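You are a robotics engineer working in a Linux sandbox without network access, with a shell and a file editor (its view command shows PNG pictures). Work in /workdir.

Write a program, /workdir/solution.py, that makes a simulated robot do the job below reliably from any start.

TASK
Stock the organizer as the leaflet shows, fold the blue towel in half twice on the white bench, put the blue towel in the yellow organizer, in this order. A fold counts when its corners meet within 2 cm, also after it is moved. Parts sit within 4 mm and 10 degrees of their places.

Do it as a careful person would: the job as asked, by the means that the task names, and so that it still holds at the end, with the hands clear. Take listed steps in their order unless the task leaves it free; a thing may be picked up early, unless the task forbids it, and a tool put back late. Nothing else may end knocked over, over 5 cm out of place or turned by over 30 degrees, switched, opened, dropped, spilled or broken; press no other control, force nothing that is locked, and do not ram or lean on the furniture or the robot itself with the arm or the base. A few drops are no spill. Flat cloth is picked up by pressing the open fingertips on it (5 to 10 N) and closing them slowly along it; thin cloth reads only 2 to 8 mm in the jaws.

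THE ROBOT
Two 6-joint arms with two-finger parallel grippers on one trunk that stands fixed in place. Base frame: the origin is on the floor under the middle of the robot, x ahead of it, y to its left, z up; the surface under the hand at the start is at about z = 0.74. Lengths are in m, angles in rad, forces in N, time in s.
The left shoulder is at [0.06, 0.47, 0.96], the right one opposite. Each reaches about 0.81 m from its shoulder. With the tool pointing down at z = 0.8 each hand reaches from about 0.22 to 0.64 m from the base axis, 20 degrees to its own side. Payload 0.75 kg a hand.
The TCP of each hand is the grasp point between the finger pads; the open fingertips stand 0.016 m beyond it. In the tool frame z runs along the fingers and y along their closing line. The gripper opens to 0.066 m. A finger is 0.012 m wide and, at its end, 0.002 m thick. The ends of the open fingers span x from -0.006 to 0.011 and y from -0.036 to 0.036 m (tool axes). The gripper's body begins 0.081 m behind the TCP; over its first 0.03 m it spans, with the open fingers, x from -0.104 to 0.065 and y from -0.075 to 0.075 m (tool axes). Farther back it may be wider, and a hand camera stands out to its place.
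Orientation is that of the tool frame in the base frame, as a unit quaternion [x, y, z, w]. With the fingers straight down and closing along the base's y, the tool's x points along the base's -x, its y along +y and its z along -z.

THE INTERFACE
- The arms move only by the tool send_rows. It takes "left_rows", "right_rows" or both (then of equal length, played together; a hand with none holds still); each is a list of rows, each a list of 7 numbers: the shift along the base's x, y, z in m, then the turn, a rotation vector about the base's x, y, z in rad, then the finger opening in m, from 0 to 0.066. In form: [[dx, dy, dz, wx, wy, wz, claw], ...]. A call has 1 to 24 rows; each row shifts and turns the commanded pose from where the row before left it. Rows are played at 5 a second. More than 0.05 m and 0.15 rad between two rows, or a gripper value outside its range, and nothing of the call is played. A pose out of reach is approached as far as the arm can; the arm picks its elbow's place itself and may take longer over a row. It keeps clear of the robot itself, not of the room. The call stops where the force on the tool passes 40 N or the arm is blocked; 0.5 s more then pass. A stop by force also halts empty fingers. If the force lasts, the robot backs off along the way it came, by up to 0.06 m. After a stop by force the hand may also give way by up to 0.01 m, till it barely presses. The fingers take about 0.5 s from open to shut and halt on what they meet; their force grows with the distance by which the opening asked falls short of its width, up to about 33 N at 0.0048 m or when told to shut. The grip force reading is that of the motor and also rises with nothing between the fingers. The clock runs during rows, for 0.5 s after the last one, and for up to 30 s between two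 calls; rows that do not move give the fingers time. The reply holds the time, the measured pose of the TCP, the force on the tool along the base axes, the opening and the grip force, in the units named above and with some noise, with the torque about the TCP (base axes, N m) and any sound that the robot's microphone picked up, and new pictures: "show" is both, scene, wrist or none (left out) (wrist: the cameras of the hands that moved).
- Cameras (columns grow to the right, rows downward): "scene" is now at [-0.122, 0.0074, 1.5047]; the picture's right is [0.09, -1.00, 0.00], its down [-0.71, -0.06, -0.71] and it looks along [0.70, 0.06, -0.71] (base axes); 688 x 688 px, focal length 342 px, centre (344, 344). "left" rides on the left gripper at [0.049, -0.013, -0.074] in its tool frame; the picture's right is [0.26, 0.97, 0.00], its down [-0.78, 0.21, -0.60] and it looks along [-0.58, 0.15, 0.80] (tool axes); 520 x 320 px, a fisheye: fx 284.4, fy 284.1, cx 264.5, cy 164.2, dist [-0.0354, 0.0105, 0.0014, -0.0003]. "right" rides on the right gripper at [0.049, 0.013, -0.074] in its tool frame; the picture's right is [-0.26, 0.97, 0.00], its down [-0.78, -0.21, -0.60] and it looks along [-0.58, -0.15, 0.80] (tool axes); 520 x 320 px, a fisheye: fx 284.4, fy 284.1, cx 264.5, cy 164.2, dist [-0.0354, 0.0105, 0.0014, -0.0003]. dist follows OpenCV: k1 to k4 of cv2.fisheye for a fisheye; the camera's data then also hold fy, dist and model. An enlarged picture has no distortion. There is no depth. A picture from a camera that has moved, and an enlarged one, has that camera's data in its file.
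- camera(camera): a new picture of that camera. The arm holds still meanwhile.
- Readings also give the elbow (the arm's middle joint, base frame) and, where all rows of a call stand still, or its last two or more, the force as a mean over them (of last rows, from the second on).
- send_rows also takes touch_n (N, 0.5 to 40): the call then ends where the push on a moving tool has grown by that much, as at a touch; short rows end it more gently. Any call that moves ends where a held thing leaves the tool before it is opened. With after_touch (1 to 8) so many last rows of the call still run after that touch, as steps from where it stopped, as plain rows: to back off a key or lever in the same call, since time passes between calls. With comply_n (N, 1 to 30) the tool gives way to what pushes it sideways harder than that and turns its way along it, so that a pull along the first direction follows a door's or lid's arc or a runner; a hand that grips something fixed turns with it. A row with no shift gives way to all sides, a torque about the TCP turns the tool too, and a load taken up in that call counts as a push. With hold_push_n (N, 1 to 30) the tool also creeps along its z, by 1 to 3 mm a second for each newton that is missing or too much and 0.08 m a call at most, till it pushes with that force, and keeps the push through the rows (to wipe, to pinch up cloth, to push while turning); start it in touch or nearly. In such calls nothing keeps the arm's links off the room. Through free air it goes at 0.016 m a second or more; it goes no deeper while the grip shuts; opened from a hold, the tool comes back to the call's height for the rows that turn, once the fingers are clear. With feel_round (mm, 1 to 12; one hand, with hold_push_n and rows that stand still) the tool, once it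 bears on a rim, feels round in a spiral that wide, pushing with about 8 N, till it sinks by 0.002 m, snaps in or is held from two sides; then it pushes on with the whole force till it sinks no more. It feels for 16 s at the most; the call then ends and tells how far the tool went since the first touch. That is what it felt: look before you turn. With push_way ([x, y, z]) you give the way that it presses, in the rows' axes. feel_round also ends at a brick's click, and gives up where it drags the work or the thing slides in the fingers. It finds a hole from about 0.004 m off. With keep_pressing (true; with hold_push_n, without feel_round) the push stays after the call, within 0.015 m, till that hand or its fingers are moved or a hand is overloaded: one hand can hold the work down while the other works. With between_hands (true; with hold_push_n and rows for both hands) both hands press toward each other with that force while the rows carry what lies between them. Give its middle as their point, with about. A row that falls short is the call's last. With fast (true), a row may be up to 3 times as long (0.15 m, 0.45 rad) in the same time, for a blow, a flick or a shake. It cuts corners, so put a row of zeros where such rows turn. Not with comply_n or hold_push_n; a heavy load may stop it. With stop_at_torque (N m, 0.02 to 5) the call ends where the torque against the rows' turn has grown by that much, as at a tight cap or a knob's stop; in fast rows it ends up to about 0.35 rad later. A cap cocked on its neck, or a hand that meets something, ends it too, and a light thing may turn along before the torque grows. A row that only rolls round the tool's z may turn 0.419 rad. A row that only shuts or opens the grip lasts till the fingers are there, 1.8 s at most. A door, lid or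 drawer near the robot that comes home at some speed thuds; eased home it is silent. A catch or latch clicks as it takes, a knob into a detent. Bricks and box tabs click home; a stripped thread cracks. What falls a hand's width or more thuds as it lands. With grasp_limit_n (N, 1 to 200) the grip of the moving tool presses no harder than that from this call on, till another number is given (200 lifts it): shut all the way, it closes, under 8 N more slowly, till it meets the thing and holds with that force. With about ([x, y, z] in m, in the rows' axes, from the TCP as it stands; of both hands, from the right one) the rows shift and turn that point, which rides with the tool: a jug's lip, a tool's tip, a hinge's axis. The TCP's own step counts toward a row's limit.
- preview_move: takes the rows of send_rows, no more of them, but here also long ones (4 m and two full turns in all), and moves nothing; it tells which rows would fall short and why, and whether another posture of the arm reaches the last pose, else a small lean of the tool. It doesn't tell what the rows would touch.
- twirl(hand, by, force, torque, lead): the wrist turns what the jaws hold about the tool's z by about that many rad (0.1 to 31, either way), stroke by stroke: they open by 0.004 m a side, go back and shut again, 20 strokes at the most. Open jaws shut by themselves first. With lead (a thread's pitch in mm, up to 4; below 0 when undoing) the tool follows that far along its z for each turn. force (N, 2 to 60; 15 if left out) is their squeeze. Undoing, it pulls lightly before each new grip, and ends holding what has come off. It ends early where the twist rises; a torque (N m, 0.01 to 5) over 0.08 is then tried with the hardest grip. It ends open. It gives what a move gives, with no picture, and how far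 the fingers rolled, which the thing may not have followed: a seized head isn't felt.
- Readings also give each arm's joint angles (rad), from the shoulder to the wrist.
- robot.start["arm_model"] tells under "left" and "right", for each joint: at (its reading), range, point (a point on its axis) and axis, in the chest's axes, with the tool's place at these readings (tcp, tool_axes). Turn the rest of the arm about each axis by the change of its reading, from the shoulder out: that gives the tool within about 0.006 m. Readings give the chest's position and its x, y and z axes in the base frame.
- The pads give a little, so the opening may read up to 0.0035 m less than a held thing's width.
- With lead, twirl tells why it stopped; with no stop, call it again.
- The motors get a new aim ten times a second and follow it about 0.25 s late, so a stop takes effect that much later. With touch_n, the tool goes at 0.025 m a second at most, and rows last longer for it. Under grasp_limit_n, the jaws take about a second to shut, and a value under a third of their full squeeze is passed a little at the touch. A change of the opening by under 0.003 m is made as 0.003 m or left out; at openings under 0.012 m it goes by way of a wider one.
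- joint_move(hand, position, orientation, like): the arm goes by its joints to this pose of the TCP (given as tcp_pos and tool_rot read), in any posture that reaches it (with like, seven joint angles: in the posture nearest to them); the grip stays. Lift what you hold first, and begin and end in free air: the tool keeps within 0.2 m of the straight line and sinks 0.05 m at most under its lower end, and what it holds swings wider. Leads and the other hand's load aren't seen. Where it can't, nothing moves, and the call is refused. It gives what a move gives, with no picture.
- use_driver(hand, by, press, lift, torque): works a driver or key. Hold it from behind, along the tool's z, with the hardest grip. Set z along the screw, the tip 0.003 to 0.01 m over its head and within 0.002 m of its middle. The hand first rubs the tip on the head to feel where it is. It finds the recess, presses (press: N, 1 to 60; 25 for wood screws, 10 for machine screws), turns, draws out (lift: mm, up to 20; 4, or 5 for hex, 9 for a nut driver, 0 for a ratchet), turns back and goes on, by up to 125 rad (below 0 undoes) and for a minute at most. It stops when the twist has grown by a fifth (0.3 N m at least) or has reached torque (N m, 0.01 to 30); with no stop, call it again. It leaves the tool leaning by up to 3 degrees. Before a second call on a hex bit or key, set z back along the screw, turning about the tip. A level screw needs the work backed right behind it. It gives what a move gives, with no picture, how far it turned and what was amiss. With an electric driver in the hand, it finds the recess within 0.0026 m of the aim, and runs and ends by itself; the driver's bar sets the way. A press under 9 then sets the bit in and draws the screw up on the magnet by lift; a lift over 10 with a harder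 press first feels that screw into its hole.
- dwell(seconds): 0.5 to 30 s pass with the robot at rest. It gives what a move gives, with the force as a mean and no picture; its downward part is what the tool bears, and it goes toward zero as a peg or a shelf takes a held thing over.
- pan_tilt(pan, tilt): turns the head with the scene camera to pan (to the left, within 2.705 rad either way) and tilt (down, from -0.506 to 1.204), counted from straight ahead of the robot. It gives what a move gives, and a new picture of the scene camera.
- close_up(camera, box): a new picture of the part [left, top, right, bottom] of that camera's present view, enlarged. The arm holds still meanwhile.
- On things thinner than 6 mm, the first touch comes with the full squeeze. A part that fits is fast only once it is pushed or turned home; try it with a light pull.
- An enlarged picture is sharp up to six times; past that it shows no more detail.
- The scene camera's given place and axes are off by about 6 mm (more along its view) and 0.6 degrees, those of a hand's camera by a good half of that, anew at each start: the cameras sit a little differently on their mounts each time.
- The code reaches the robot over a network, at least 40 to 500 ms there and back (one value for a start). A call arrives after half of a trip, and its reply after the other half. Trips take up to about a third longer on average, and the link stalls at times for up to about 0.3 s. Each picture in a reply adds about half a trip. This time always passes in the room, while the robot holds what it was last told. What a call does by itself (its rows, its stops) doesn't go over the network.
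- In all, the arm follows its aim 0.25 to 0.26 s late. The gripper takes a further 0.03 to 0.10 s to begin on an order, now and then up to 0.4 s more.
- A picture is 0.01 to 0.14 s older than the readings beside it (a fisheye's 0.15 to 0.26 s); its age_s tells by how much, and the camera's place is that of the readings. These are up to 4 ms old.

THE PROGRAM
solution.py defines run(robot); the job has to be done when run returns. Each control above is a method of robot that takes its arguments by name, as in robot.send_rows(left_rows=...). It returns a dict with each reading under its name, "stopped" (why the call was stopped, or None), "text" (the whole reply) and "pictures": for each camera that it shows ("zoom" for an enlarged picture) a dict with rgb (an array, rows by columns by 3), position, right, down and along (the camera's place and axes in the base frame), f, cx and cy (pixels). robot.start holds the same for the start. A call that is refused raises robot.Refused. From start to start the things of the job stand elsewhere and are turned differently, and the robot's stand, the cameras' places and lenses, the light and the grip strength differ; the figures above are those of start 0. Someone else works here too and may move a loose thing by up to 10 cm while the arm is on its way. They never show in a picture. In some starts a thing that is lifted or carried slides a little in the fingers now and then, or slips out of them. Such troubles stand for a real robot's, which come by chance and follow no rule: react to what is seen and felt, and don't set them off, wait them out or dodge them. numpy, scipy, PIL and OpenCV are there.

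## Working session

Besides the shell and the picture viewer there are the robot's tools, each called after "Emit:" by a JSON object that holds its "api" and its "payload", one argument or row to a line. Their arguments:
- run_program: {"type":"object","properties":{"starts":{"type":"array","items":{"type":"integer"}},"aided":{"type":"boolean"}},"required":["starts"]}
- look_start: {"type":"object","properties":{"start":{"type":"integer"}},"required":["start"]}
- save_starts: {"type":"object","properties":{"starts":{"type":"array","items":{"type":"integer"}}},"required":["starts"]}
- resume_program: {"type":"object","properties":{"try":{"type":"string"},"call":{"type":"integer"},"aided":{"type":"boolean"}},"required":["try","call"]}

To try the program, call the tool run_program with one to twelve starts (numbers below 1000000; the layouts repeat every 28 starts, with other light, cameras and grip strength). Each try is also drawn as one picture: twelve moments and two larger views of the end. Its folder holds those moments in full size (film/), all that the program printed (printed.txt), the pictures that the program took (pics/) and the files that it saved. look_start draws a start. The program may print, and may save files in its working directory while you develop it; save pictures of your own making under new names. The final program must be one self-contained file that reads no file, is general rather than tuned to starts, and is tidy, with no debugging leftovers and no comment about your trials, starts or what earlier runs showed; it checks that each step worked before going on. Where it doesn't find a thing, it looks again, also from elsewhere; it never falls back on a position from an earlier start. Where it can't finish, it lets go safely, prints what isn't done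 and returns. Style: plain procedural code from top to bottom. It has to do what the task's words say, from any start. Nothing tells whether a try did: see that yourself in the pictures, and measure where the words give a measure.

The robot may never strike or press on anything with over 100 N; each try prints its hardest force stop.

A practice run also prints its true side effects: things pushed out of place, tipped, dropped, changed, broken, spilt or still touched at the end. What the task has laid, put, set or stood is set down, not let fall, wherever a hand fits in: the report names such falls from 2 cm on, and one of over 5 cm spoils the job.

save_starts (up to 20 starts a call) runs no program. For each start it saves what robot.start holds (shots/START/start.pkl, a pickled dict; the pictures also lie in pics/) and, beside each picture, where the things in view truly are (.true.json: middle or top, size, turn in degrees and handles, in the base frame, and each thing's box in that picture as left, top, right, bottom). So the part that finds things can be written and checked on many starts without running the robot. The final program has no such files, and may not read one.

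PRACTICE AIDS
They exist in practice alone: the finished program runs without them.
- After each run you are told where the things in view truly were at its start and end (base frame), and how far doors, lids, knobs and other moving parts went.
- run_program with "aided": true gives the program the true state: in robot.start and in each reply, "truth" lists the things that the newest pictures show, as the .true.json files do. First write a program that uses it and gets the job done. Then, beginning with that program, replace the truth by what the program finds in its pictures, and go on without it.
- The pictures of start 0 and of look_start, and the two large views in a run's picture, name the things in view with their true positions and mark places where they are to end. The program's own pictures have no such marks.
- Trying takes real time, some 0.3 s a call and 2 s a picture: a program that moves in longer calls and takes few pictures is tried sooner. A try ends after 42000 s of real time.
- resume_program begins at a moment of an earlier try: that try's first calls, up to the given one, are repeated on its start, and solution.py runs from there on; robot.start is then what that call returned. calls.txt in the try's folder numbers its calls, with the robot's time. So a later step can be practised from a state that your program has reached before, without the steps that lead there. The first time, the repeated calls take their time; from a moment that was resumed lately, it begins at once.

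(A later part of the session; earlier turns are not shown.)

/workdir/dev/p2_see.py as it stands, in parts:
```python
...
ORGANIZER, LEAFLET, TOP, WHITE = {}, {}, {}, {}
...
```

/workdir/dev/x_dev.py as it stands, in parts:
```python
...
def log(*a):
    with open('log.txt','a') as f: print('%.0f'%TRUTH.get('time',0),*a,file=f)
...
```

Emit:
{"api": "run_program", "payload": {
  "starts": [6,9,10,12,13,14,18,19,21,24,26,27],
  "aided": true
}}

```text
start 6: the program ran to its end; ended at 910 s after 452 calls; force stops 6, the hardest at 43 N; side effects: shop towel is still touched; picture: runs/118_start6/film.png
truly, at the start (base frame, m): yellow organizer middle [0.545, 0.011, 0.755], turned 4.0 degrees; brass pipe nipple middle [0.48, -0.306, 0.759], turned -107.0 degrees; brass pipe nipple middle [0.571, -0.476, 0.765], turned 33.0 degrees; brass pipe nipple middle [0.42, -0.244, 0.772], turned 158.0 degrees; brass pipe nipple middle [0.664, -0.391, 0.778], turned -115.0 degrees; brass pipe nipple middle [0.544, -0.302, 0.784], turned -59.0 degrees; brass pipe nipple middle [0.573, -0.247, 0.791], turned -77.0 degrees; black pipe nipple middle [0.694, -0.209, 0.759], turned 169.0 degrees; black pipe nipple middle [0.39, -0.454, 0.765], turned 31.0 degrees; black pipe nipple middle [0.612, -0.393, 0.772], turned -93.0 degrees; black pipe nipple middle [0.657, -0.459, 0.778], turned -100.0 degrees; black pipe nipple middle [0.497, -0.37, 0.784], turned 50.0 degrees; black pipe nipple middle [0.487, -0.462, 0.791], turned -159.0 degrees; blue towel middle [0.6, 0.361, 0.758], its own corners [[0.577, 0.347, 0.741], [0.552, 0.28, 0.76], [0.653, 0.236, 0.741], [0.686, 0.464, 0.741]], 31% lying open; white bench top [0.695, 0.115, 0.74], turned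 -90.0 degrees; yellow organizer top [0.541, 0.066, 0.744], turned 4.0 degrees
truly, at the end (base frame, m): yellow organizer middle [0.575, -0.226, 0.755], turned 8.0 degrees; brass pipe nipple middle [0.484, -0.416, 0.759], turned -113.0 degrees; brass pipe nipple middle [0.571, -0.476, 0.765], turned 33.0 degrees; brass pipe nipple middle [0.42, -0.244, 0.772], turned 158.0 degrees; brass pipe nipple middle [0.664, -0.391, 0.778], turned -115.0 degrees; brass pipe nipple middle [0.559, -0.405, 0.784], turned -63.0 degrees; brass pipe nipple middle [0.594, -0.4, 0.791], turned -71.0 degrees; black pipe nipple middle [0.39, -0.454, 0.765], turned 31.0 degrees; black pipe nipple middle [0.617, -0.4, 0.772], turned -89.0 degrees; black pipe nipple middle [0.657, -0.459, 0.778], turned -100.0 degrees; black pipe nipple middle [0.508, -0.415, 0.784], turned 69.0 degrees; black pipe nipple middle [0.487, -0.462, 0.791], turned -159.0 degrees; blue towel middle [0.384, 0.396, 0.853], its own corners [[0.413, 0.311, 0.75], [0.356, 0.401, 0.767], [0.39, 0.387, 1.071], [0.346, 0.442, 0.806]], 13% lying open; white bench top [0.695, 0.115, 0.74], turned -90.0 degrees

start 9: the program ran to its end; ended at 913 s after 431 calls; force stops 2, the hardest at 40 N; side effects: shop towel is still touched; picture: runs/118_start9/film.png
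truly, at the start (base frame, m): yellow organizer middle [0.57, 0.001, 0.755], turned -18.0 degrees; brass pipe nipple middle [0.788, -0.383, 0.759], turned -65.0 degrees; brass pipe nipple middle [0.569, -0.362, 0.765], turned 12.0 degrees; brass pipe nipple middle [0.57, -0.409, 0.772], turned -169.0 degrees; brass pipe nipple middle [0.44, -0.252, 0.778], turned 138.0 degrees; brass pipe nipple middle [0.658, -0.392, 0.784], turned -126.0 degrees; brass pipe nipple middle [0.497, -0.302, 0.791], turned -124.0 degrees; black pipe nipple middle [0.505, -0.496, 0.759], turned -163.0 degrees; black pipe nipple middle [0.493, -0.236, 0.765], turned 21.0 degrees; black pipe nipple middle [0.426, -0.348, 0.772], turned -81.0 degrees; black pipe nipple middle [0.725, -0.25, 0.778], turned 43.0 degrees; black pipe nipple middle [0.658, -0.45, 0.784], turned 101.0 degrees; black pipe nipple middle [0.617, -0.306, 0.791], turned -48.0 degrees; blue towel middle [0.629, 0.343, 0.758], its own corners [[0.595, 0.339, 0.741], [0.569, 0.258, 0.757], [0.699, 0.232, 0.741], [0.683, 0.446, 0.741]], 30% lying open; white bench top [0.695, 0.115, 0.74], turned -90.0 degrees; yellow organizer top [0.588, 0.053, 0.744], turned -18.0 degrees
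truly, at the end (base frame, m): yellow organizer middle [0.526, -0.265, 0.755], turned 7.0 degrees; brass pipe nipple middle [0.788, -0.383, 0.759], turned -65.0 degrees; brass pipe nipple middle [0.665, -0.43, 0.784], turned -129.0 degrees; black pipe nipple middle [0.725, -0.25, 0.778], turned 43.0 degrees; black pipe nipple middle [0.657, -0.452, 0.784], turned 100.0 degrees; black pipe nipple middle [0.629, -0.437, 0.791], turned -60.0 degrees; blue towel middle [0.45, -0.092, 0.858], its own corners [[0.478, -0.087, 0.741], [0.469, -0.146, 0.965], [0.54, -0.101, 0.771], [0.438, -0.143, 0.944]], 12% lying open; white bench top [0.695, 0.115, 0.74], turned -90.0 degrees; yellow organizer top [0.52, -0.211, 0.744], turned 7.0 degrees; leaflet middle [0.888, -0.129, 0.873], turned -90.0 degrees

start 10: the program ran to its end; ended at 913 s after 523 calls; force stops 2, the hardest at 45 N; side effects: shop towel is still touched; picture: runs/118_start10/film.png
truly, at the start (base frame, m): yellow organizer middle [0.44, -0.026, 0.755], turned -84.0 degrees; brass pipe nipple middle [0.44, -0.482, 0.759], turned 38.0 degrees; brass pipe nipple middle [0.569, -0.312, 0.765], turned 140.0 degrees; brass pipe nipple middle [0.574, -0.237, 0.772], turned 86.0 degrees; brass pipe nipple middle [0.536, -0.443, 0.778], turned 119.0 degrees; brass pipe nipple middle [0.496, -0.305, 0.784], turned -85.0 degrees; brass pipe nipple middle [0.441, -0.213, 0.791], turned -102.0 degrees; black pipe nipple middle [0.293, -0.477, 0.759], turned -5.0 degrees; black pipe nipple middle [0.595, -0.425, 0.765], turned -153.0 degrees; black pipe nipple middle [0.392, -0.412, 0.772], turned 105.0 degrees; black pipe nipple middle [0.354, -0.329, 0.778], turned 24.0 degrees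; black pipe nipple middle [0.409, -0.351, 0.784], turned 13.0 degrees; black pipe nipple middle [0.344, -0.262, 0.791], turned -128.0 degrees; blue towel middle [0.474, 0.38, 0.754], its own corners [[0.445, 0.372, 0.741], [0.426, 0.294, 0.767], [0.51, 0.254, 0.741], [0.56, 0.515, 0.741]], 37% lying open; white bench top [0.595, 0.115, 0.74], turned -90.0 degrees; yellow organizer top [0.494, -0.021, 0.744], turned -84.0 degrees
truly, at the end (base frame, m): yellow organizer middle [0.452, -0.226, 0.755], turned -89.0 degrees; brass pipe nipple middle [0.44, -0.482, 0.759], turned 38.0 degrees; brass pipe nipple middle [0.563, -0.361, 0.765], turned 125.0 degrees; brass pipe nipple middle [0.584, -0.361, 0.772], turned 91.0 degrees; brass pipe nipple middle [0.536, -0.443, 0.778], turned 119.0 degrees; brass pipe nipple middle [0.498, -0.363, 0.784], turned -77.0 degrees; brass pipe nipple middle [0.447, -0.364, 0.791], turned -98.0 degrees; black pipe nipple middle [0.293, -0.477, 0.759], turned -5.0 degrees; black pipe nipple middle [0.595, -0.425, 0.765], turned -153.0 degrees; black pipe nipple middle [0.392, -0.412, 0.772], turned 105.0 degrees; black pipe nipple middle [0.364, -0.369, 0.778], turned 47.0 degrees; black pipe nipple middle [0.409, -0.367, 0.784], turned 14.0 degrees; black pipe nipple middle [0.338, -0.369, 0.791], turned -112.0 degrees; blue towel middle [0.51, 0.07, 0.746], its own corners [[0.57, 0.224, 0.745], [0.41, 0.218, 0.752], [0.37, -0.089, 0.756], [0.55, 0.038, 0.753]], 63% lying open; white bench top [0.595, 0.115, 0.74], turned -90.0 degrees; leaflet middle [0.762, -0.094, 0.873], turned -84.0 degrees

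start 12: the program ran to its end; ended at 794 s after 464 calls; force stops 3, the hardest at 41 N; side effects: none; picture: runs/118_start12/film.png
truly, at the start (base frame, m): yellow organizer middle [0.459, -0.084, 0.755], turned -95.0 degrees; brass pipe nipple middle [0.671, -0.399, 0.759], turned 128.0 degrees; brass pipe nipple middle [0.304, -0.294, 0.765], turned -163.0 degrees; brass pipe nipple middle [0.319, -0.397, 0.772], turned 149.0 degrees; brass pipe nipple middle [0.302, -0.356, 0.778], turned 168.0 degrees; brass pipe nipple middle [0.416, -0.379, 0.784], turned -76.0 degrees; brass pipe nipple middle [0.492, -0.333, 0.791], turned -111.0 degrees; black pipe nipple middle [0.582, -0.305, 0.759], turned 69.0 degrees; black pipe nipple middle [0.573, -0.368, 0.765], turned 86.0 degrees; black pipe nipple middle [0.511, -0.403, 0.772], turned -117.0 degrees; black pipe nipple middle [0.356, -0.338, 0.778], turned 159.0 degrees; black pipe nipple middle [0.365, -0.274, 0.784], turned -2.0 degrees; black pipe nipple middle [0.657, -0.3, 0.791], turned 154.0 degrees; blue towel middle [0.5, 0.29, 0.758], its own corners [[0.466, 0.292, 0.741], [0.405, 0.236, 0.757], [0.446, 0.253, 0.756], [0.604, 0.379, 0.741]], 27% lying open; white bench top [0.595, 0.115, 0.74], turned -90.0 degrees; yellow organizer top [0.514, -0.09, 0.744], turned -95.0 degrees
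truly, at the end (base frame, m): yellow organizer middle [0.452, -0.198, 0.755], turned -92.0 degrees; brass pipe nipple middle [0.671, -0.399, 0.759], turned 128.0 degrees; brass pipe nipple middle [0.303, -0.331, 0.765], turned -164.0 degrees; brass pipe nipple middle [0.319, -0.397, 0.772], turned 149.0 degrees; brass pipe nipple middle [0.302, -0.356, 0.778], turned 168.0 degrees; brass pipe nipple middle [0.416, -0.379, 0.784], turned -76.0 degrees; brass pipe nipple middle [0.492, -0.338, 0.791], turned -110.0 degrees; black pipe nipple middle [0.581, -0.343, 0.759], turned 69.0 degrees; black pipe nipple middle [0.573, -0.368, 0.765], turned 86.0 degrees; black pipe nipple middle [0.511, -0.403, 0.772], turned -117.0 degrees; black pipe nipple middle [0.352, -0.358, 0.778], turned 145.0 degrees; black pipe nipple middle [0.657, -0.3, 0.791], turned 154.0 degrees; blue towel middle [0.502, -0.208, 0.748], its own corners [[0.584, -0.14, 0.747], [0.581, -0.139, 0.748], [0.583, -0.137, 0.752], [0.583, -0.143, 0.745]], 25% lying open; white bench top [0.595, 0.115, 0.74], turned -90.0 degrees; yellow organizer top [0.507, -0.2, 0.744], turned -92.0 degrees; hose cap middle [0.31, -0.78, 0.748], turned -90.0 degrees

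start 13: the program ran to its end; ended at 912 s after 420 calls; force stops 0; side effects: shop towel is still touched; picture: runs/118_start13/film.png
truly, at the start (base frame, m): yellow organizer middle [0.549, 0.05, 0.755], turned -84.0 degrees; brass pipe nipple middle [0.365, -0.392, 0.759], turned 3.0 degrees; brass pipe nipple middle [0.513, -0.13, 0.765], turned 133.0 degrees; brass pipe nipple middle [0.49, -0.4, 0.772], turned 91.0 degrees; brass pipe nipple middle [0.671, -0.443, 0.778], turned -31.0 degrees; brass pipe nipple middle [0.747, -0.384, 0.784], turned -51.0 degrees; brass pipe nipple middle [0.493, -0.27, 0.791], turned -124.0 degrees; black pipe nipple middle [0.406, -0.346, 0.759], turned -92.0 degrees; black pipe nipple middle [0.545, -0.246, 0.765], turned -73.0 degrees; black pipe nipple middle [0.44, -0.393, 0.772], turned 69.0 degrees; black pipe nipple middle [0.525, -0.454, 0.778], turned -175.0 degrees; black pipe nipple middle [0.716, -0.496, 0.784], turned 145.0 degrees; black pipe nipple middle [0.569, -0.393, 0.791], turned 28.0 degrees; blue towel middle [0.618, 0.348, 0.758], its own corners [[0.585, 0.332, 0.741], [0.546, 0.269, 0.761], [0.642, 0.233, 0.741], [0.716, 0.42, 0.741]], 31% lying open; white bench top [0.695, 0.115, 0.74], turned -90.0 degrees; yellow organizer top [0.604, 0.056, 0.744], turned -84.0 degrees
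truly, at the end (base frame, m): yellow organizer middle [0.591, -0.257, 0.755], turned -71.0 degrees; blue towel middle [0.4, 0.12, 0.948], its own corners [[0.364, 0.218, 1.072], [0.468, 0.225, 0.826], [0.416, -0.042, 0.804], [0.383, -0.017, 1.082]], 14% lying open; white bench top [0.695, 0.115, 0.74], turned -90.0 degrees

start 14: the program ran to its end; ended at 911 s after 506 calls; force stops 2, the hardest at 40 N; side effects: none; picture: runs/118_start14/film.png
truly, at the start (base frame, m): yellow organizer middle [0.481, 0.057, 0.755], turned -81.0 degrees; brass pipe nipple middle [0.318, -0.249, 0.759], turned 29.0 degrees; brass pipe nipple middle [0.301, -0.39, 0.765], turned -79.0 degrees; brass pipe nipple middle [0.294, -0.321, 0.772], turned 82.0 degrees; brass pipe nipple middle [0.584, -0.285, 0.778], turned -111.0 degrees; brass pipe nipple middle [0.443, -0.391, 0.784], turned -116.0 degrees; brass pipe nipple middle [0.448, -0.27, 0.791], turned -86.0 degrees; black pipe nipple middle [0.642, -0.237, 0.759], turned 170.0 degrees; black pipe nipple middle [0.472, -0.494, 0.765], turned 173.0 degrees; black pipe nipple middle [0.311, -0.143, 0.772], turned -80.0 degrees; black pipe nipple middle [0.479, -0.339, 0.778], turned -96.0 degrees; black pipe nipple middle [0.643, -0.291, 0.784], turned 149.0 degrees; black pipe nipple middle [0.324, -0.452, 0.791], turned 165.0 degrees; blue towel middle [0.457, 0.354, 0.755], its own corners [[0.425, 0.33, 0.741], [0.415, 0.256, 0.762], [0.438, 0.289, 0.751], [0.549, 0.476, 0.741]], 32% lying open; white bench top [0.595, 0.115, 0.74], turned -90.0 degrees; yellow organizer top [0.535, 0.065, 0.744], turned -81.0 degrees
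truly, at the end (base frame, m): yellow organizer middle [0.521, -0.209, 0.755], turned -82.0 degrees; brass pipe nipple middle [0.318, -0.249, 0.759], turned 29.0 degrees; brass pipe nipple middle [0.301, -0.39, 0.765], turned -79.0 degrees; brass pipe nipple middle [0.294, -0.321, 0.772], turned 82.0 degrees; brass pipe nipple middle [0.593, -0.339, 0.778], turned -112.0 degrees; brass pipe nipple middle [0.443, -0.391, 0.784], turned -116.0 degrees; brass pipe nipple middle [0.458, -0.357, 0.791], turned -94.0 degrees; black pipe nipple middle [0.472, -0.494, 0.765], turned 173.0 degrees; black pipe nipple middle [0.311, -0.143, 0.772], turned -80.0 degrees; black pipe nipple middle [0.482, -0.356, 0.778], turned -93.0 degrees; black pipe nipple middle [0.642, -0.335, 0.784], turned 128.0 degrees; black pipe nipple middle [0.324, -0.452, 0.791], turned 165.0 degrees; blue towel middle [0.468, 0.156, 0.742], its own corners [[0.587, 0.017, 0.749], [0.578, 0.3, 0.762], [0.305, 0.3, 0.741], [0.314, 0.008, 0.741]], 89% lying open; white bench top [0.595, 0.115, 0.74], turned -90.0 degrees; yellow organizer top [0.576, -0.201, 0.744], turned -82.0 degrees; hose cap middle [0.31, -0.78, 0.748], turned -90.0 degrees

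start 18: the program ran to its end; ended at 975 s after 544 calls; force stops 7, the hardest at 44 N; side effects: shop towel is still touched; picture: runs/118_start18/film.png
truly, at the start (base frame, m): yellow organizer middle [0.473, -0.006, 0.755], turned -77.0 degrees; brass pipe nipple middle [0.425, -0.471, 0.759], turned -41.0 degrees; brass pipe nipple middle [0.305, -0.456, 0.765], turned -99.0 degrees; brass pipe nipple middle [0.327, -0.288, 0.772], turned -2.0 degrees; brass pipe nipple middle [0.551, -0.246, 0.778], turned -103.0 degrees; brass pipe nipple middle [0.59, -0.306, 0.784], turned -84.0 degrees; brass pipe nipple middle [0.398, -0.295, 0.791], turned -104.0 degrees; black pipe nipple middle [0.475, -0.267, 0.759], turned 63.0 degrees; black pipe nipple middle [0.347, -0.334, 0.765], turned -50.0 degrees; black pipe nipple middle [0.344, -0.236, 0.772], turned 11.0 degrees; black pipe nipple middle [0.541, -0.339, 0.778], turned 36.0 degrees; black pipe nipple middle [0.356, -0.396, 0.784], turned 77.0 degrees; black pipe nipple middle [0.694, -0.411, 0.791], turned 104.0 degrees; blue towel middle [0.487, 0.256, 0.759], its own corners [[0.459, 0.253, 0.741], [0.426, 0.177, 0.766], [0.44, 0.199, 0.778], [0.569, 0.379, 0.741]], 27% lying open; white bench top [0.595, 0.115, 0.74], turned -90.0 degrees; yellow organizer top [0.526, 0.006, 0.744], turned -77.0 degrees
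truly, at the end (base frame, m): yellow organizer middle [0.499, -0.221, 0.755], turned -84.0 degrees; brass pipe nipple middle [0.425, -0.471, 0.759], turned -41.0 degrees; brass pipe nipple middle [0.305, -0.456, 0.765], turned -99.0 degrees; brass pipe nipple middle [0.325, -0.291, 0.772], turned -5.0 degrees; brass pipe nipple middle [0.564, -0.353, 0.778], turned -100.0 degrees; brass pipe nipple middle [0.406, -0.369, 0.791], turned -108.0 degrees; black pipe nipple middle [0.338, -0.379, 0.765], turned -69.0 degrees; black pipe nipple middle [0.364, -0.376, 0.772], turned 17.0 degrees; black pipe nipple middle [0.541, -0.358, 0.778], turned 29.0 degrees; black pipe nipple middle [0.356, -0.4, 0.784], turned 77.0 degrees; blue towel middle [0.306, 0.11, 0.954], its own corners [[0.3, 0.02, 1.052], [0.299, 0.224, 1.072], [0.33, 0.239, 0.779], [0.275, -0.016, 0.816]], 14% lying open; white bench top [0.595, 0.115, 0.74], turned -90.0 degrees

start 19: the program ran to its end; ended at 983 s after 534 calls; force stops 3, the hardest at 40 N; side effects: shop towel is still touched; picture: runs/118_start19/film.png
truly, at the start (base frame, m): yellow organizer middle [0.466, -0.025, 0.755], turned -69.0 degrees; brass pipe nipple middle [0.405, -0.323, 0.759], turned 126.0 degrees; brass pipe nipple middle [0.639, -0.422, 0.765], turned -168.0 degrees; brass pipe nipple middle [0.544, -0.369, 0.772], turned -47.0 degrees; brass pipe nipple middle [0.592, -0.33, 0.778], turned -37.0 degrees; brass pipe nipple middle [0.65, -0.275, 0.784], turned -105.0 degrees; brass pipe nipple middle [0.559, -0.272, 0.791], turned -109.0 degrees; black pipe nipple middle [0.481, -0.321, 0.759], turned -106.0 degrees; black pipe nipple middle [0.314, -0.308, 0.765],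 turned 71.0 degrees; black pipe nipple middle [0.475, -0.259, 0.772], turned -101.0 degrees; black pipe nipple middle [0.423, -0.443, 0.778], turned -174.0 degrees; black pipe nipple middle [0.283, -0.362, 0.784], turned 152.0 degrees; black pipe nipple middle [0.458, -0.395, 0.791], turned -93.0 degrees; blue towel middle [0.461, 0.38, 0.754], its own corners [[0.424, 0.381, 0.741], [0.399, 0.301, 0.763], [0.479, 0.252, 0.741], [0.554, 0.499, 0.741]], 36% lying open; white bench top [0.595, 0.115, 0.74], turned -90.0 degrees; yellow organizer top [0.518, -0.005, 0.744], turned -69.0 degrees
truly, at the end (base frame, m): yellow organizer middle [0.517, -0.242, 0.755], turned -82.0 degrees; brass pipe nipple middle [0.418, -0.396, 0.759], turned 122.0 degrees; brass pipe nipple middle [0.639, -0.422, 0.765], turned -168.0 degrees; brass pipe nipple middle [0.545, -0.377, 0.772], turned -48.0 degrees; brass pipe nipple middle [0.599, -0.369, 0.778], turned -41.0 degrees; brass pipe nipple middle [0.663, -0.36, 0.784], turned -113.0 degrees; brass pipe nipple middle [0.573, -0.373, 0.791], turned -114.0 degrees; black pipe nipple middle [0.314, -0.308, 0.765], turned 71.0 degrees; black pipe nipple middle [0.423, -0.443, 0.778], turned -174.0 degrees; black pipe nipple middle [0.458, -0.396, 0.791], turned -94.0 degrees; blue towel middle [0.381, 0.092, 0.748], its own corners [[0.31, 0.169, 0.742], [0.298, 0.123, 0.755], [0.289, 0.145, 0.742], [0.303, 0.155, 0.746]], 24% lying open; white bench top [0.595, 0.115, 0.74], turned -90.0 degrees; yellow organizer top [0.571, -0.234, 0.744], turned -82.0 degrees; leaflet middle [0.799, -0.028, 0.873], turned -88.0 degrees

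start 21: the program ran to its end; ended at 912 s after 484 calls; force stops 4, the hardest at 40 N; side effects: nip brass on the floor; picture: runs/118_start21/film.png
truly, at the start (base frame, m): yellow organizer middle [0.551, 0.069, 0.755], turned -87.0 degrees; brass pipe nipple middle [0.459, -0.17, 0.759], turned 138.0 degrees; brass pipe nipple middle [0.537, -0.349, 0.765], turned 120.0 degrees; brass pipe nipple middle [0.504, -0.218, 0.772], turned 123.0 degrees; brass pipe nipple middle [0.396, -0.277, 0.778], turned 5.0 degrees; brass pipe nipple middle [0.624, -0.3, 0.784], turned -90.0 degrees; brass pipe nipple middle [0.6, -0.208, 0.791], turned -80.0 degrees; black pipe nipple middle [0.713, -0.266, 0.759], turned 172.0 degrees; black pipe nipple middle [0.656, -0.213, 0.765], turned -73.0 degrees; black pipe nipple middle [0.634, -0.15, 0.772], turned 49.0 degrees; black pipe nipple middle [0.603, -0.356, 0.778], turned -128.0 degrees; black pipe nipple middle [0.496, -0.281, 0.784], turned -35.0 degrees; black pipe nipple middle [0.436, -0.335, 0.791], turned 64.0 degrees; blue towel middle [0.541, 0.403, 0.767], its own corners [[0.524, 0.402, 0.741], [0.476, 0.335, 0.762], [0.484, 0.338, 0.763], [0.579, 0.498, 0.741]], 19% lying open; white bench top [0.695, 0.215, 0.74], turned -90.0 degrees; yellow organizer top [0.606, 0.073, 0.744], turned -87.0 degrees
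truly, at the end (base frame, m): yellow organizer middle [0.586, -0.266, 0.755], turned -65.0 degrees; brass pipe nipple middle [0.576, -0.424, 0.765], turned 137.0 degrees; brass pipe nipple middle [0.557, -0.433, 0.772], turned 99.0 degrees; brass pipe nipple middle [0.658, -0.385, 0.784], turned -99.0 degrees; brass pipe nipple middle [0.639, -0.394, 0.791], turned -126.0 degrees; black pipe nipple middle [0.739, -0.35, 0.759], turned 147.0 degrees; black pipe nipple middle [0.704, -0.367, 0.765], turned -88.0 degrees; black pipe nipple middle [0.681, -0.378, 0.772], turned 30.0 degrees; black pipe nipple middle [0.619, -0.407, 0.778], turned -145.0 degrees; black pipe nipple middle [0.539, -0.486, 0.753], turned -178.0 degrees; black pipe nipple middle [0.459, -0.43, 0.791], turned 38.0 degrees; blue towel middle [0.556, 0.158, 0.746], its own corners [[0.567, -0.024, 0.757], [0.567, 0.225, 0.746], [0.368, 0.268, 0.75], [0.593, 0.273, 0.743]], 40% lying open; white bench top [0.695, 0.215, 0.74], turned -90.0 degrees; yellow organizer top [0.636, -0.243, 0.744], turned -65.0 degrees; hose cap middle [0.41, -0.68, 0.748], turned -90.0 degrees; hose cap middle [0.375, -0.75, 0.748], turned -90.0 degrees

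start 24: the program ran to its end; ended at 912 s after 472 calls; force stops 0; side effects: shop towel is still touched; picture: runs/118_start24/film.png
truly, at the start (base frame, m): yellow organizer middle [0.429, -0.008, 0.755], turned -86.0 degrees; brass pipe nipple middle [0.32, -0.368, 0.759], turned -78.0 degrees; brass pipe nipple middle [0.329, -0.413, 0.765], turned 70.0 degrees; brass pipe nipple middle [0.268, -0.325, 0.772], turned -122.0 degrees; brass pipe nipple middle [0.41, -0.272, 0.778], turned -138.0 degrees; brass pipe nipple middle [0.51, -0.363, 0.784], turned -56.0 degrees; brass pipe nipple middle [0.334, -0.273, 0.791], turned -104.0 degrees; black pipe nipple middle [0.356, -0.465, 0.759], turned -126.0 degrees; black pipe nipple middle [0.385, -0.405, 0.765], turned 13.0 degrees; black pipe nipple middle [0.411, -0.21, 0.772], turned 101.0 degrees; black pipe nipple middle [0.572, -0.377, 0.778], turned -107.0 degrees; black pipe nipple middle [0.294, -0.224, 0.784], turned -126.0 degrees; black pipe nipple middle [0.586, -0.214, 0.791], turned -108.0 degrees; blue towel middle [0.409, 0.237, 0.755], its own corners [[0.368, 0.234, 0.741], [0.315, 0.178, 0.764], [0.418, 0.12, 0.742], [0.54, 0.298, 0.741]], 35% lying open; white bench top [0.545, 0.065, 0.74], turned -90.0 degrees; yellow organizer top [0.484, -0.004, 0.744], turned -86.0 degrees
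truly, at the end (base frame, m): yellow organizer middle [0.439, -0.235, 0.755], turned -92.0 degrees; blue towel middle [0.289, 0.02, 0.877], its own corners [[0.361, -0.05, 0.784], [0.257, -0.005, 0.758], [0.211, 0.104, 0.843], [0.294, 0.025, 1.076]], 14% lying open; white bench top [0.545, 0.065, 0.74], turned -90.0 degrees

start 26: the program ran to its end; ended at 979 s after 518 calls; force stops 1, the hardest at 40 N; side effects: shop towel is still touched; picture: runs/118_start26/film.png
truly, at the start (base frame, m): yellow organizer middle [0.471, -0.039, 0.755], turned -73.0 degrees; brass pipe nipple middle [0.607, -0.417, 0.759], turned 53.0 degrees; brass pipe nipple middle [0.547, -0.349, 0.765], turned 119.0 degrees; brass pipe nipple middle [0.544, -0.27, 0.772], turned 22.0 degrees; brass pipe nipple middle [0.391, -0.406, 0.778], turned -158.0 degrees; brass pipe nipple middle [0.553, -0.421, 0.784], turned -71.0 degrees; brass pipe nipple middle [0.501, -0.288, 0.791], turned -102.0 degrees; black pipe nipple middle [0.361, -0.276, 0.759], turned 28.0 degrees; black pipe nipple middle [0.312, -0.326, 0.765], turned 8.0 degrees; black pipe nipple middle [0.38, -0.465, 0.772], turned -180.0 degrees; black pipe nipple middle [0.467, -0.408, 0.778], turned 52.0 degrees; black pipe nipple middle [0.368, -0.345, 0.784], turned -178.0 degrees; black pipe nipple middle [0.634, -0.367, 0.791], turned 70.0 degrees; blue towel middle [0.507, 0.278, 0.757], its own corners [[0.472, 0.277, 0.741], [0.467, 0.192, 0.77], [0.558, 0.194, 0.741], [0.605, 0.395, 0.741]], 32% lying open; white bench top [0.595, 0.115, 0.74], turned -90.0 degrees; yellow organizer top [0.523, -0.022, 0.744], turned -73.0 degrees
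truly, at the end (base frame, m): yellow organizer middle [0.488, -0.222, 0.755], turned -89.0 degrees; brass pipe nipple middle [0.55, -0.38, 0.765], turned 132.0 degrees; brass pipe nipple middle [0.544, -0.36, 0.772], turned 17.0 degrees; brass pipe nipple middle [0.553, -0.421, 0.784], turned -71.0 degrees; blue towel middle [0.384, 0.229, 0.792], its own corners [[0.276, 0.254, 0.767], [0.341, 0.252, 0.915], [0.356, 0.202, 0.741], [0.419, 0.137, 0.741]], 20% lying open; white bench top [0.595, 0.115, 0.74], turned -90.0 degrees

start 27: the program ran to its end; ended at 964 s after 558 calls; force stops 2, the hardest at 40 N; side effects: none; picture: runs/118_start27/film.png
truly, at the start (base frame, m): yellow organizer middle [0.462, -0.046, 0.755], turned -78.0 degrees; brass pipe nipple middle [0.428, -0.299, 0.759], turned 23.0 degrees; brass pipe nipple middle [0.52, -0.296, 0.765], turned -28.0 degrees; brass pipe nipple middle [0.307, -0.396, 0.772], turned 42.0 degrees; brass pipe nipple middle [0.295, -0.27, 0.778], turned -43.0 degrees; brass pipe nipple middle [0.634, -0.301, 0.784], turned -77.0 degrees; brass pipe nipple middle [0.328, -0.327, 0.791], turned -72.0 degrees; black pipe nipple middle [0.512, -0.245, 0.759], turned 123.0 degrees; black pipe nipple middle [0.653, -0.475, 0.765], turned 58.0 degrees; black pipe nipple middle [0.439, -0.479, 0.772], turned -20.0 degrees; black pipe nipple middle [0.476, -0.358, 0.778], turned -25.0 degrees; black pipe nipple middle [0.579, -0.241, 0.784], turned 166.0 degrees; black pipe nipple middle [0.353, -0.252, 0.791], turned 144.0 degrees; blue towel middle [0.497, 0.365, 0.755], its own corners [[0.461, 0.36, 0.741], [0.455, 0.277, 0.768], [0.545, 0.287, 0.741], [0.574, 0.512, 0.741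]], 37% lying open; white bench top [0.595, 0.115, 0.74], turned -90.0 degrees; yellow organizer top [0.516, -0.035, 0.744], turned -78.0 degrees
truly, at the end (base frame, m): yellow organizer middle [0.491, -0.247, 0.755], turned -82.0 degrees; brass pipe nipple middle [0.44, -0.395, 0.759], turned 16.0 degrees; brass pipe nipple middle [0.541, -0.38, 0.765], turned 10.0 degrees; brass pipe nipple middle [0.307, -0.396, 0.772], turned 42.0 degrees; brass pipe nipple middle [0.295, -0.27, 0.778], turned -43.0 degrees; brass pipe nipple middle [0.646, -0.364, 0.784], turned -75.0 degrees; brass pipe nipple middle [0.328, -0.363, 0.791], turned -103.0 degrees; black pipe nipple middle [0.518, -0.386, 0.759], turned 120.0 degrees; black pipe nipple middle [0.653, -0.475, 0.765], turned 58.0 degrees; black pipe nipple middle [0.439, -0.479, 0.772], turned -20.0 degrees; black pipe nipple middle [0.481, -0.391, 0.778], turned -30.0 degrees; black pipe nipple middle [0.597, -0.374, 0.784], turned 165.0 degrees; black pipe nipple middle [0.369, -0.408, 0.791], turned 153.0 degrees; blue towel middle [0.554, -0.244, 0.748], its own corners [[0.626, -0.166, 0.747], [0.625, -0.167, 0.745], [0.629, -0.173, 0.745], [0.621, -0.171, 0.759]], 26% lying open; yellow organizer top [0.545, -0.239, 0.744], turned -82.0 degrees; hose cap middle [0.31, -0.78, 0.748], turned -90.0 degrees
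```

```bash
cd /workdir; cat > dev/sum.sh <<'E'
#!/bin/bash
for d in $(ls -d /workdir/runs/$1_start* | sort -V); do echo "== ${d##*start}"; grep -E " TOP |FOLD|IN |GIVEUP|LAID|  seed " $d/log.txt | awk '{ if ($2=="TOP") {if ($4!="end" && $4!="F1" && $4!="F2" && $4!="turned" && $4!="T") printf "%s:%s%s@%s ", $3,$4,($4 ~ /pair|hang|pull/ ? $5 : ""),$1} else if ($2=="FOLD1") printf "[F1 %s] ", $NF; else if ($2=="FOLD2") printf "[F2 %s %s] ", $4, $NF; else if ($2=="LAID") printf "L%s%s/%s ", $3,$4,($3==2?$6:$5); else if ($2=="seed") printf "seed%s ", $NF; else printf "[%s %s %s %s] ", $2,$3,$4,$6 } END {print ""}'; done
E
chmod +x dev/sum.sh; dev/sum.sh 118
```

```text
== 6
0:hang0.00@27 7:hang0.19@179 10:hang0.00@307 17:hang0.23@587 22:pull0.20@730 23:pair0.33@745 [GIVEUP time limit ] 
== 9
0:hang0.00@43 4:hang0.00@219 9:pair0.45@396 10:pull0.00@463 11:fold@478 L1[7]/[17] [F1 True] 17:hang0.00@607 24:hang0.00@688 27:pull0.13@813 28:hang0.06@829 [GIVEUP time limit ] 
== 10
0:hang0.00@24 3:pair0.73@143 4:fold@195 L1[2]/[5] [F1 True] seed[-15] L2[8]/14 [F2 14 True] 8:staged@315 [IN True True 13] 10:hang0.00@341 13:pair0.42@466 14:pair0.28@524 15:hang0.13@532 18:hang0.03@663 23:hang0.00@906 [GIVEUP time limit ] 
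== 12
0:hang0.00@24 5:hang0.07@254 8:fold@360 L1[5]/[16] [F1 True] seed[-18] L2[25]/84 L2[20]/86 L2[34]/81 [F2 82 False] 13:hang0.00@506 16:fold@617 L1[2]/[7] [F1 True] seed[-18] L2[2]/11 [F2 11 True] 21:staged@759 [IN True True 9] 
== 13
0:hang0.00@55 7:hang0.00@177 14:hang0.00@255 18:pull0.27@397 19:pair0.38@414 20:pull0.00@482 21:pair0.45@498 24:hang0.05@690 27:pair0.40@818 28:pair0.37@880 [GIVEUP time limit ] 
== 14
0:hang0.00@36 7:hang0.28@327 10:hang0.00@438 17:hang0.00@514 18:hang0.00@549 24:hang0.26@785 27:fold@909 [GIVEUP time limit ] 
== 18
0:hang0.00@102 3:pair0.48@211 4:hang0.00@265 7:hang0.31@383 10:pair0.37@495 11:fold@550 L1[4]/[10] [F1 True] seed[-18] L2[11]/12 [F2 13 True] 15:staged@671 [IN True True 12] 17:hang0.00@698 24:hang0.25@888 [GIVEUP time limit ] 
== 19
0:hang0.00@132 6:hang0.00@388 9:pair0.34@498 10:fold@548 L1[9]/[7] [F1 True] seed[-16] L2[27]/31 L2[28]/31 L2[27]/31 [F2 31 False] 14:hang0.00@680 19:fold@876 L1[9]/[7] [F1 True] seed[-21] L2[35]/48 [GIVEUP time limit ] 
== 21
0:hang0.00@50 1:hang0.00@88 4:hang0.08@199 11:pair0.44@447 14:pull0.00@595 15:hang0.19@612 18:pair0.84@728 19:hang0.29@792 22:hang0.08@905 [GIVEUP time limit ] 
== 24
0:hang0.21@27 6:hang0.15@290 11:pair0.74@531 14:pair0.71@693 17:pair0.74@860 [GIVEUP time limit ] 
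== 26
0:hang0.00@107 3:pair0.27@215 4:hang0.14@280 8:hang0.09@443 13:pair0.47@603 20:hang0.00@726 25:hang0.00@943 [GIVEUP time limit ] 
== 27
0:hang0.00@103 5:fold@304 L1[4]/[11] [F1 True] seed[-18] 8:pair0.57@402 9:hang0.33@492 15:pair0.36@748 16:fold@809 L1[6]/[14] [F1 True] seed[-18] L2[6]/15 [F2 16 True] 20:staged@934 [IN True True 16] 
```

```bash
cd /workdir; ls; ls dev | head -150; wc dev/p*.py
```

```text
__pycache__
cache
dev
pics
runs
shots
solution.py
start0
view
an1.py
an2.py
an3.py
an4.py
an5.py
an6.py
an7.py
an8.py
b.sh
base.py
c1.py
c2.py
c3.py
c4.py
c5.py
cal0.py
cal1.py
chain.py
chain2.py
chain3.py
cloth.py
copt.py
crop.py
cz.py
e1.py
e10.py
e11.py
e12.py
e13.py
e14.py
e15.py
e16.py
e17.py
e18.py
e19.py
e2.py
e20.py
e21.py
e22.py
e23.py
e24.py
e25.py
e27.py
e28.py
e29.py
e3.py
e30.py
e31.py
e32.py
e33.py
e34.py
e35.py
e36.py
e37.py
e38.py
e39.py
e4.py
e40.py
e41.py
e42.py
e43.py
e44.py
e45.py
e46.py
e47.py
e48.py
e49.py
e5.py
e50.py
e51.py
e52.py
e6.py
e60.py
e7.py
e8.py
e9.py
f1v.py
f2v.py
fac.py
g2.py
gr.py
jit.py
js.py
js2.py
kin0.py
kv.py
lib.py
mm.py
mock.py
mont.py
motion.py
mv.py
n_ver.py
old
old_p2_114.py
old_p3_114.py
old_p5_026.py
old_p5_054.py
old_p5_073.py
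old_p5_080.py
old_p5_081.py
old_p5_082.py
old_p5_085.py
old_p5_098.py
old_p5_107.py
old_p5_114.py
old_p5_117.py
old_p6_045.py
old_p6_048.py
old_p6_052.py
old_p6_053.py
old_p6_054.py
old_p6_073.py
old_p6_080.py
old_p6_081.py
old_p6_082.py
old_p6_085.py
old_p6_098.py
old_p6_107.py
old_p6_114.py
old_p6_117.py
p1_core.py
p2_see.py
p3_stock.py
p4_slide.py
p5_towel.py
p6_fold.py
pm.py
queue.json
r.sh
r1.py
r2.py
s1.py
s2.py
sc.py
seq.py
sheet0.py
show.py
sp.py
sum.sh
sv.py
t1.py
t12.py
t14.py
t18.py
t22.py
t24.py
t25.py
t26.py
t27.py
   484   2647  22188 dev/p1_core.py
   413   2715  21821 dev/p2_see.py
   576   3662  29873 dev/p3_stock.py
   124    785   6368 dev/p4_slide.py
   715   4971  38998 dev/p5_towel.py
   298   2021  15779 dev/p6_fold.py
     8     19    435 dev/pm.py
  2618  16820 135462 total
```

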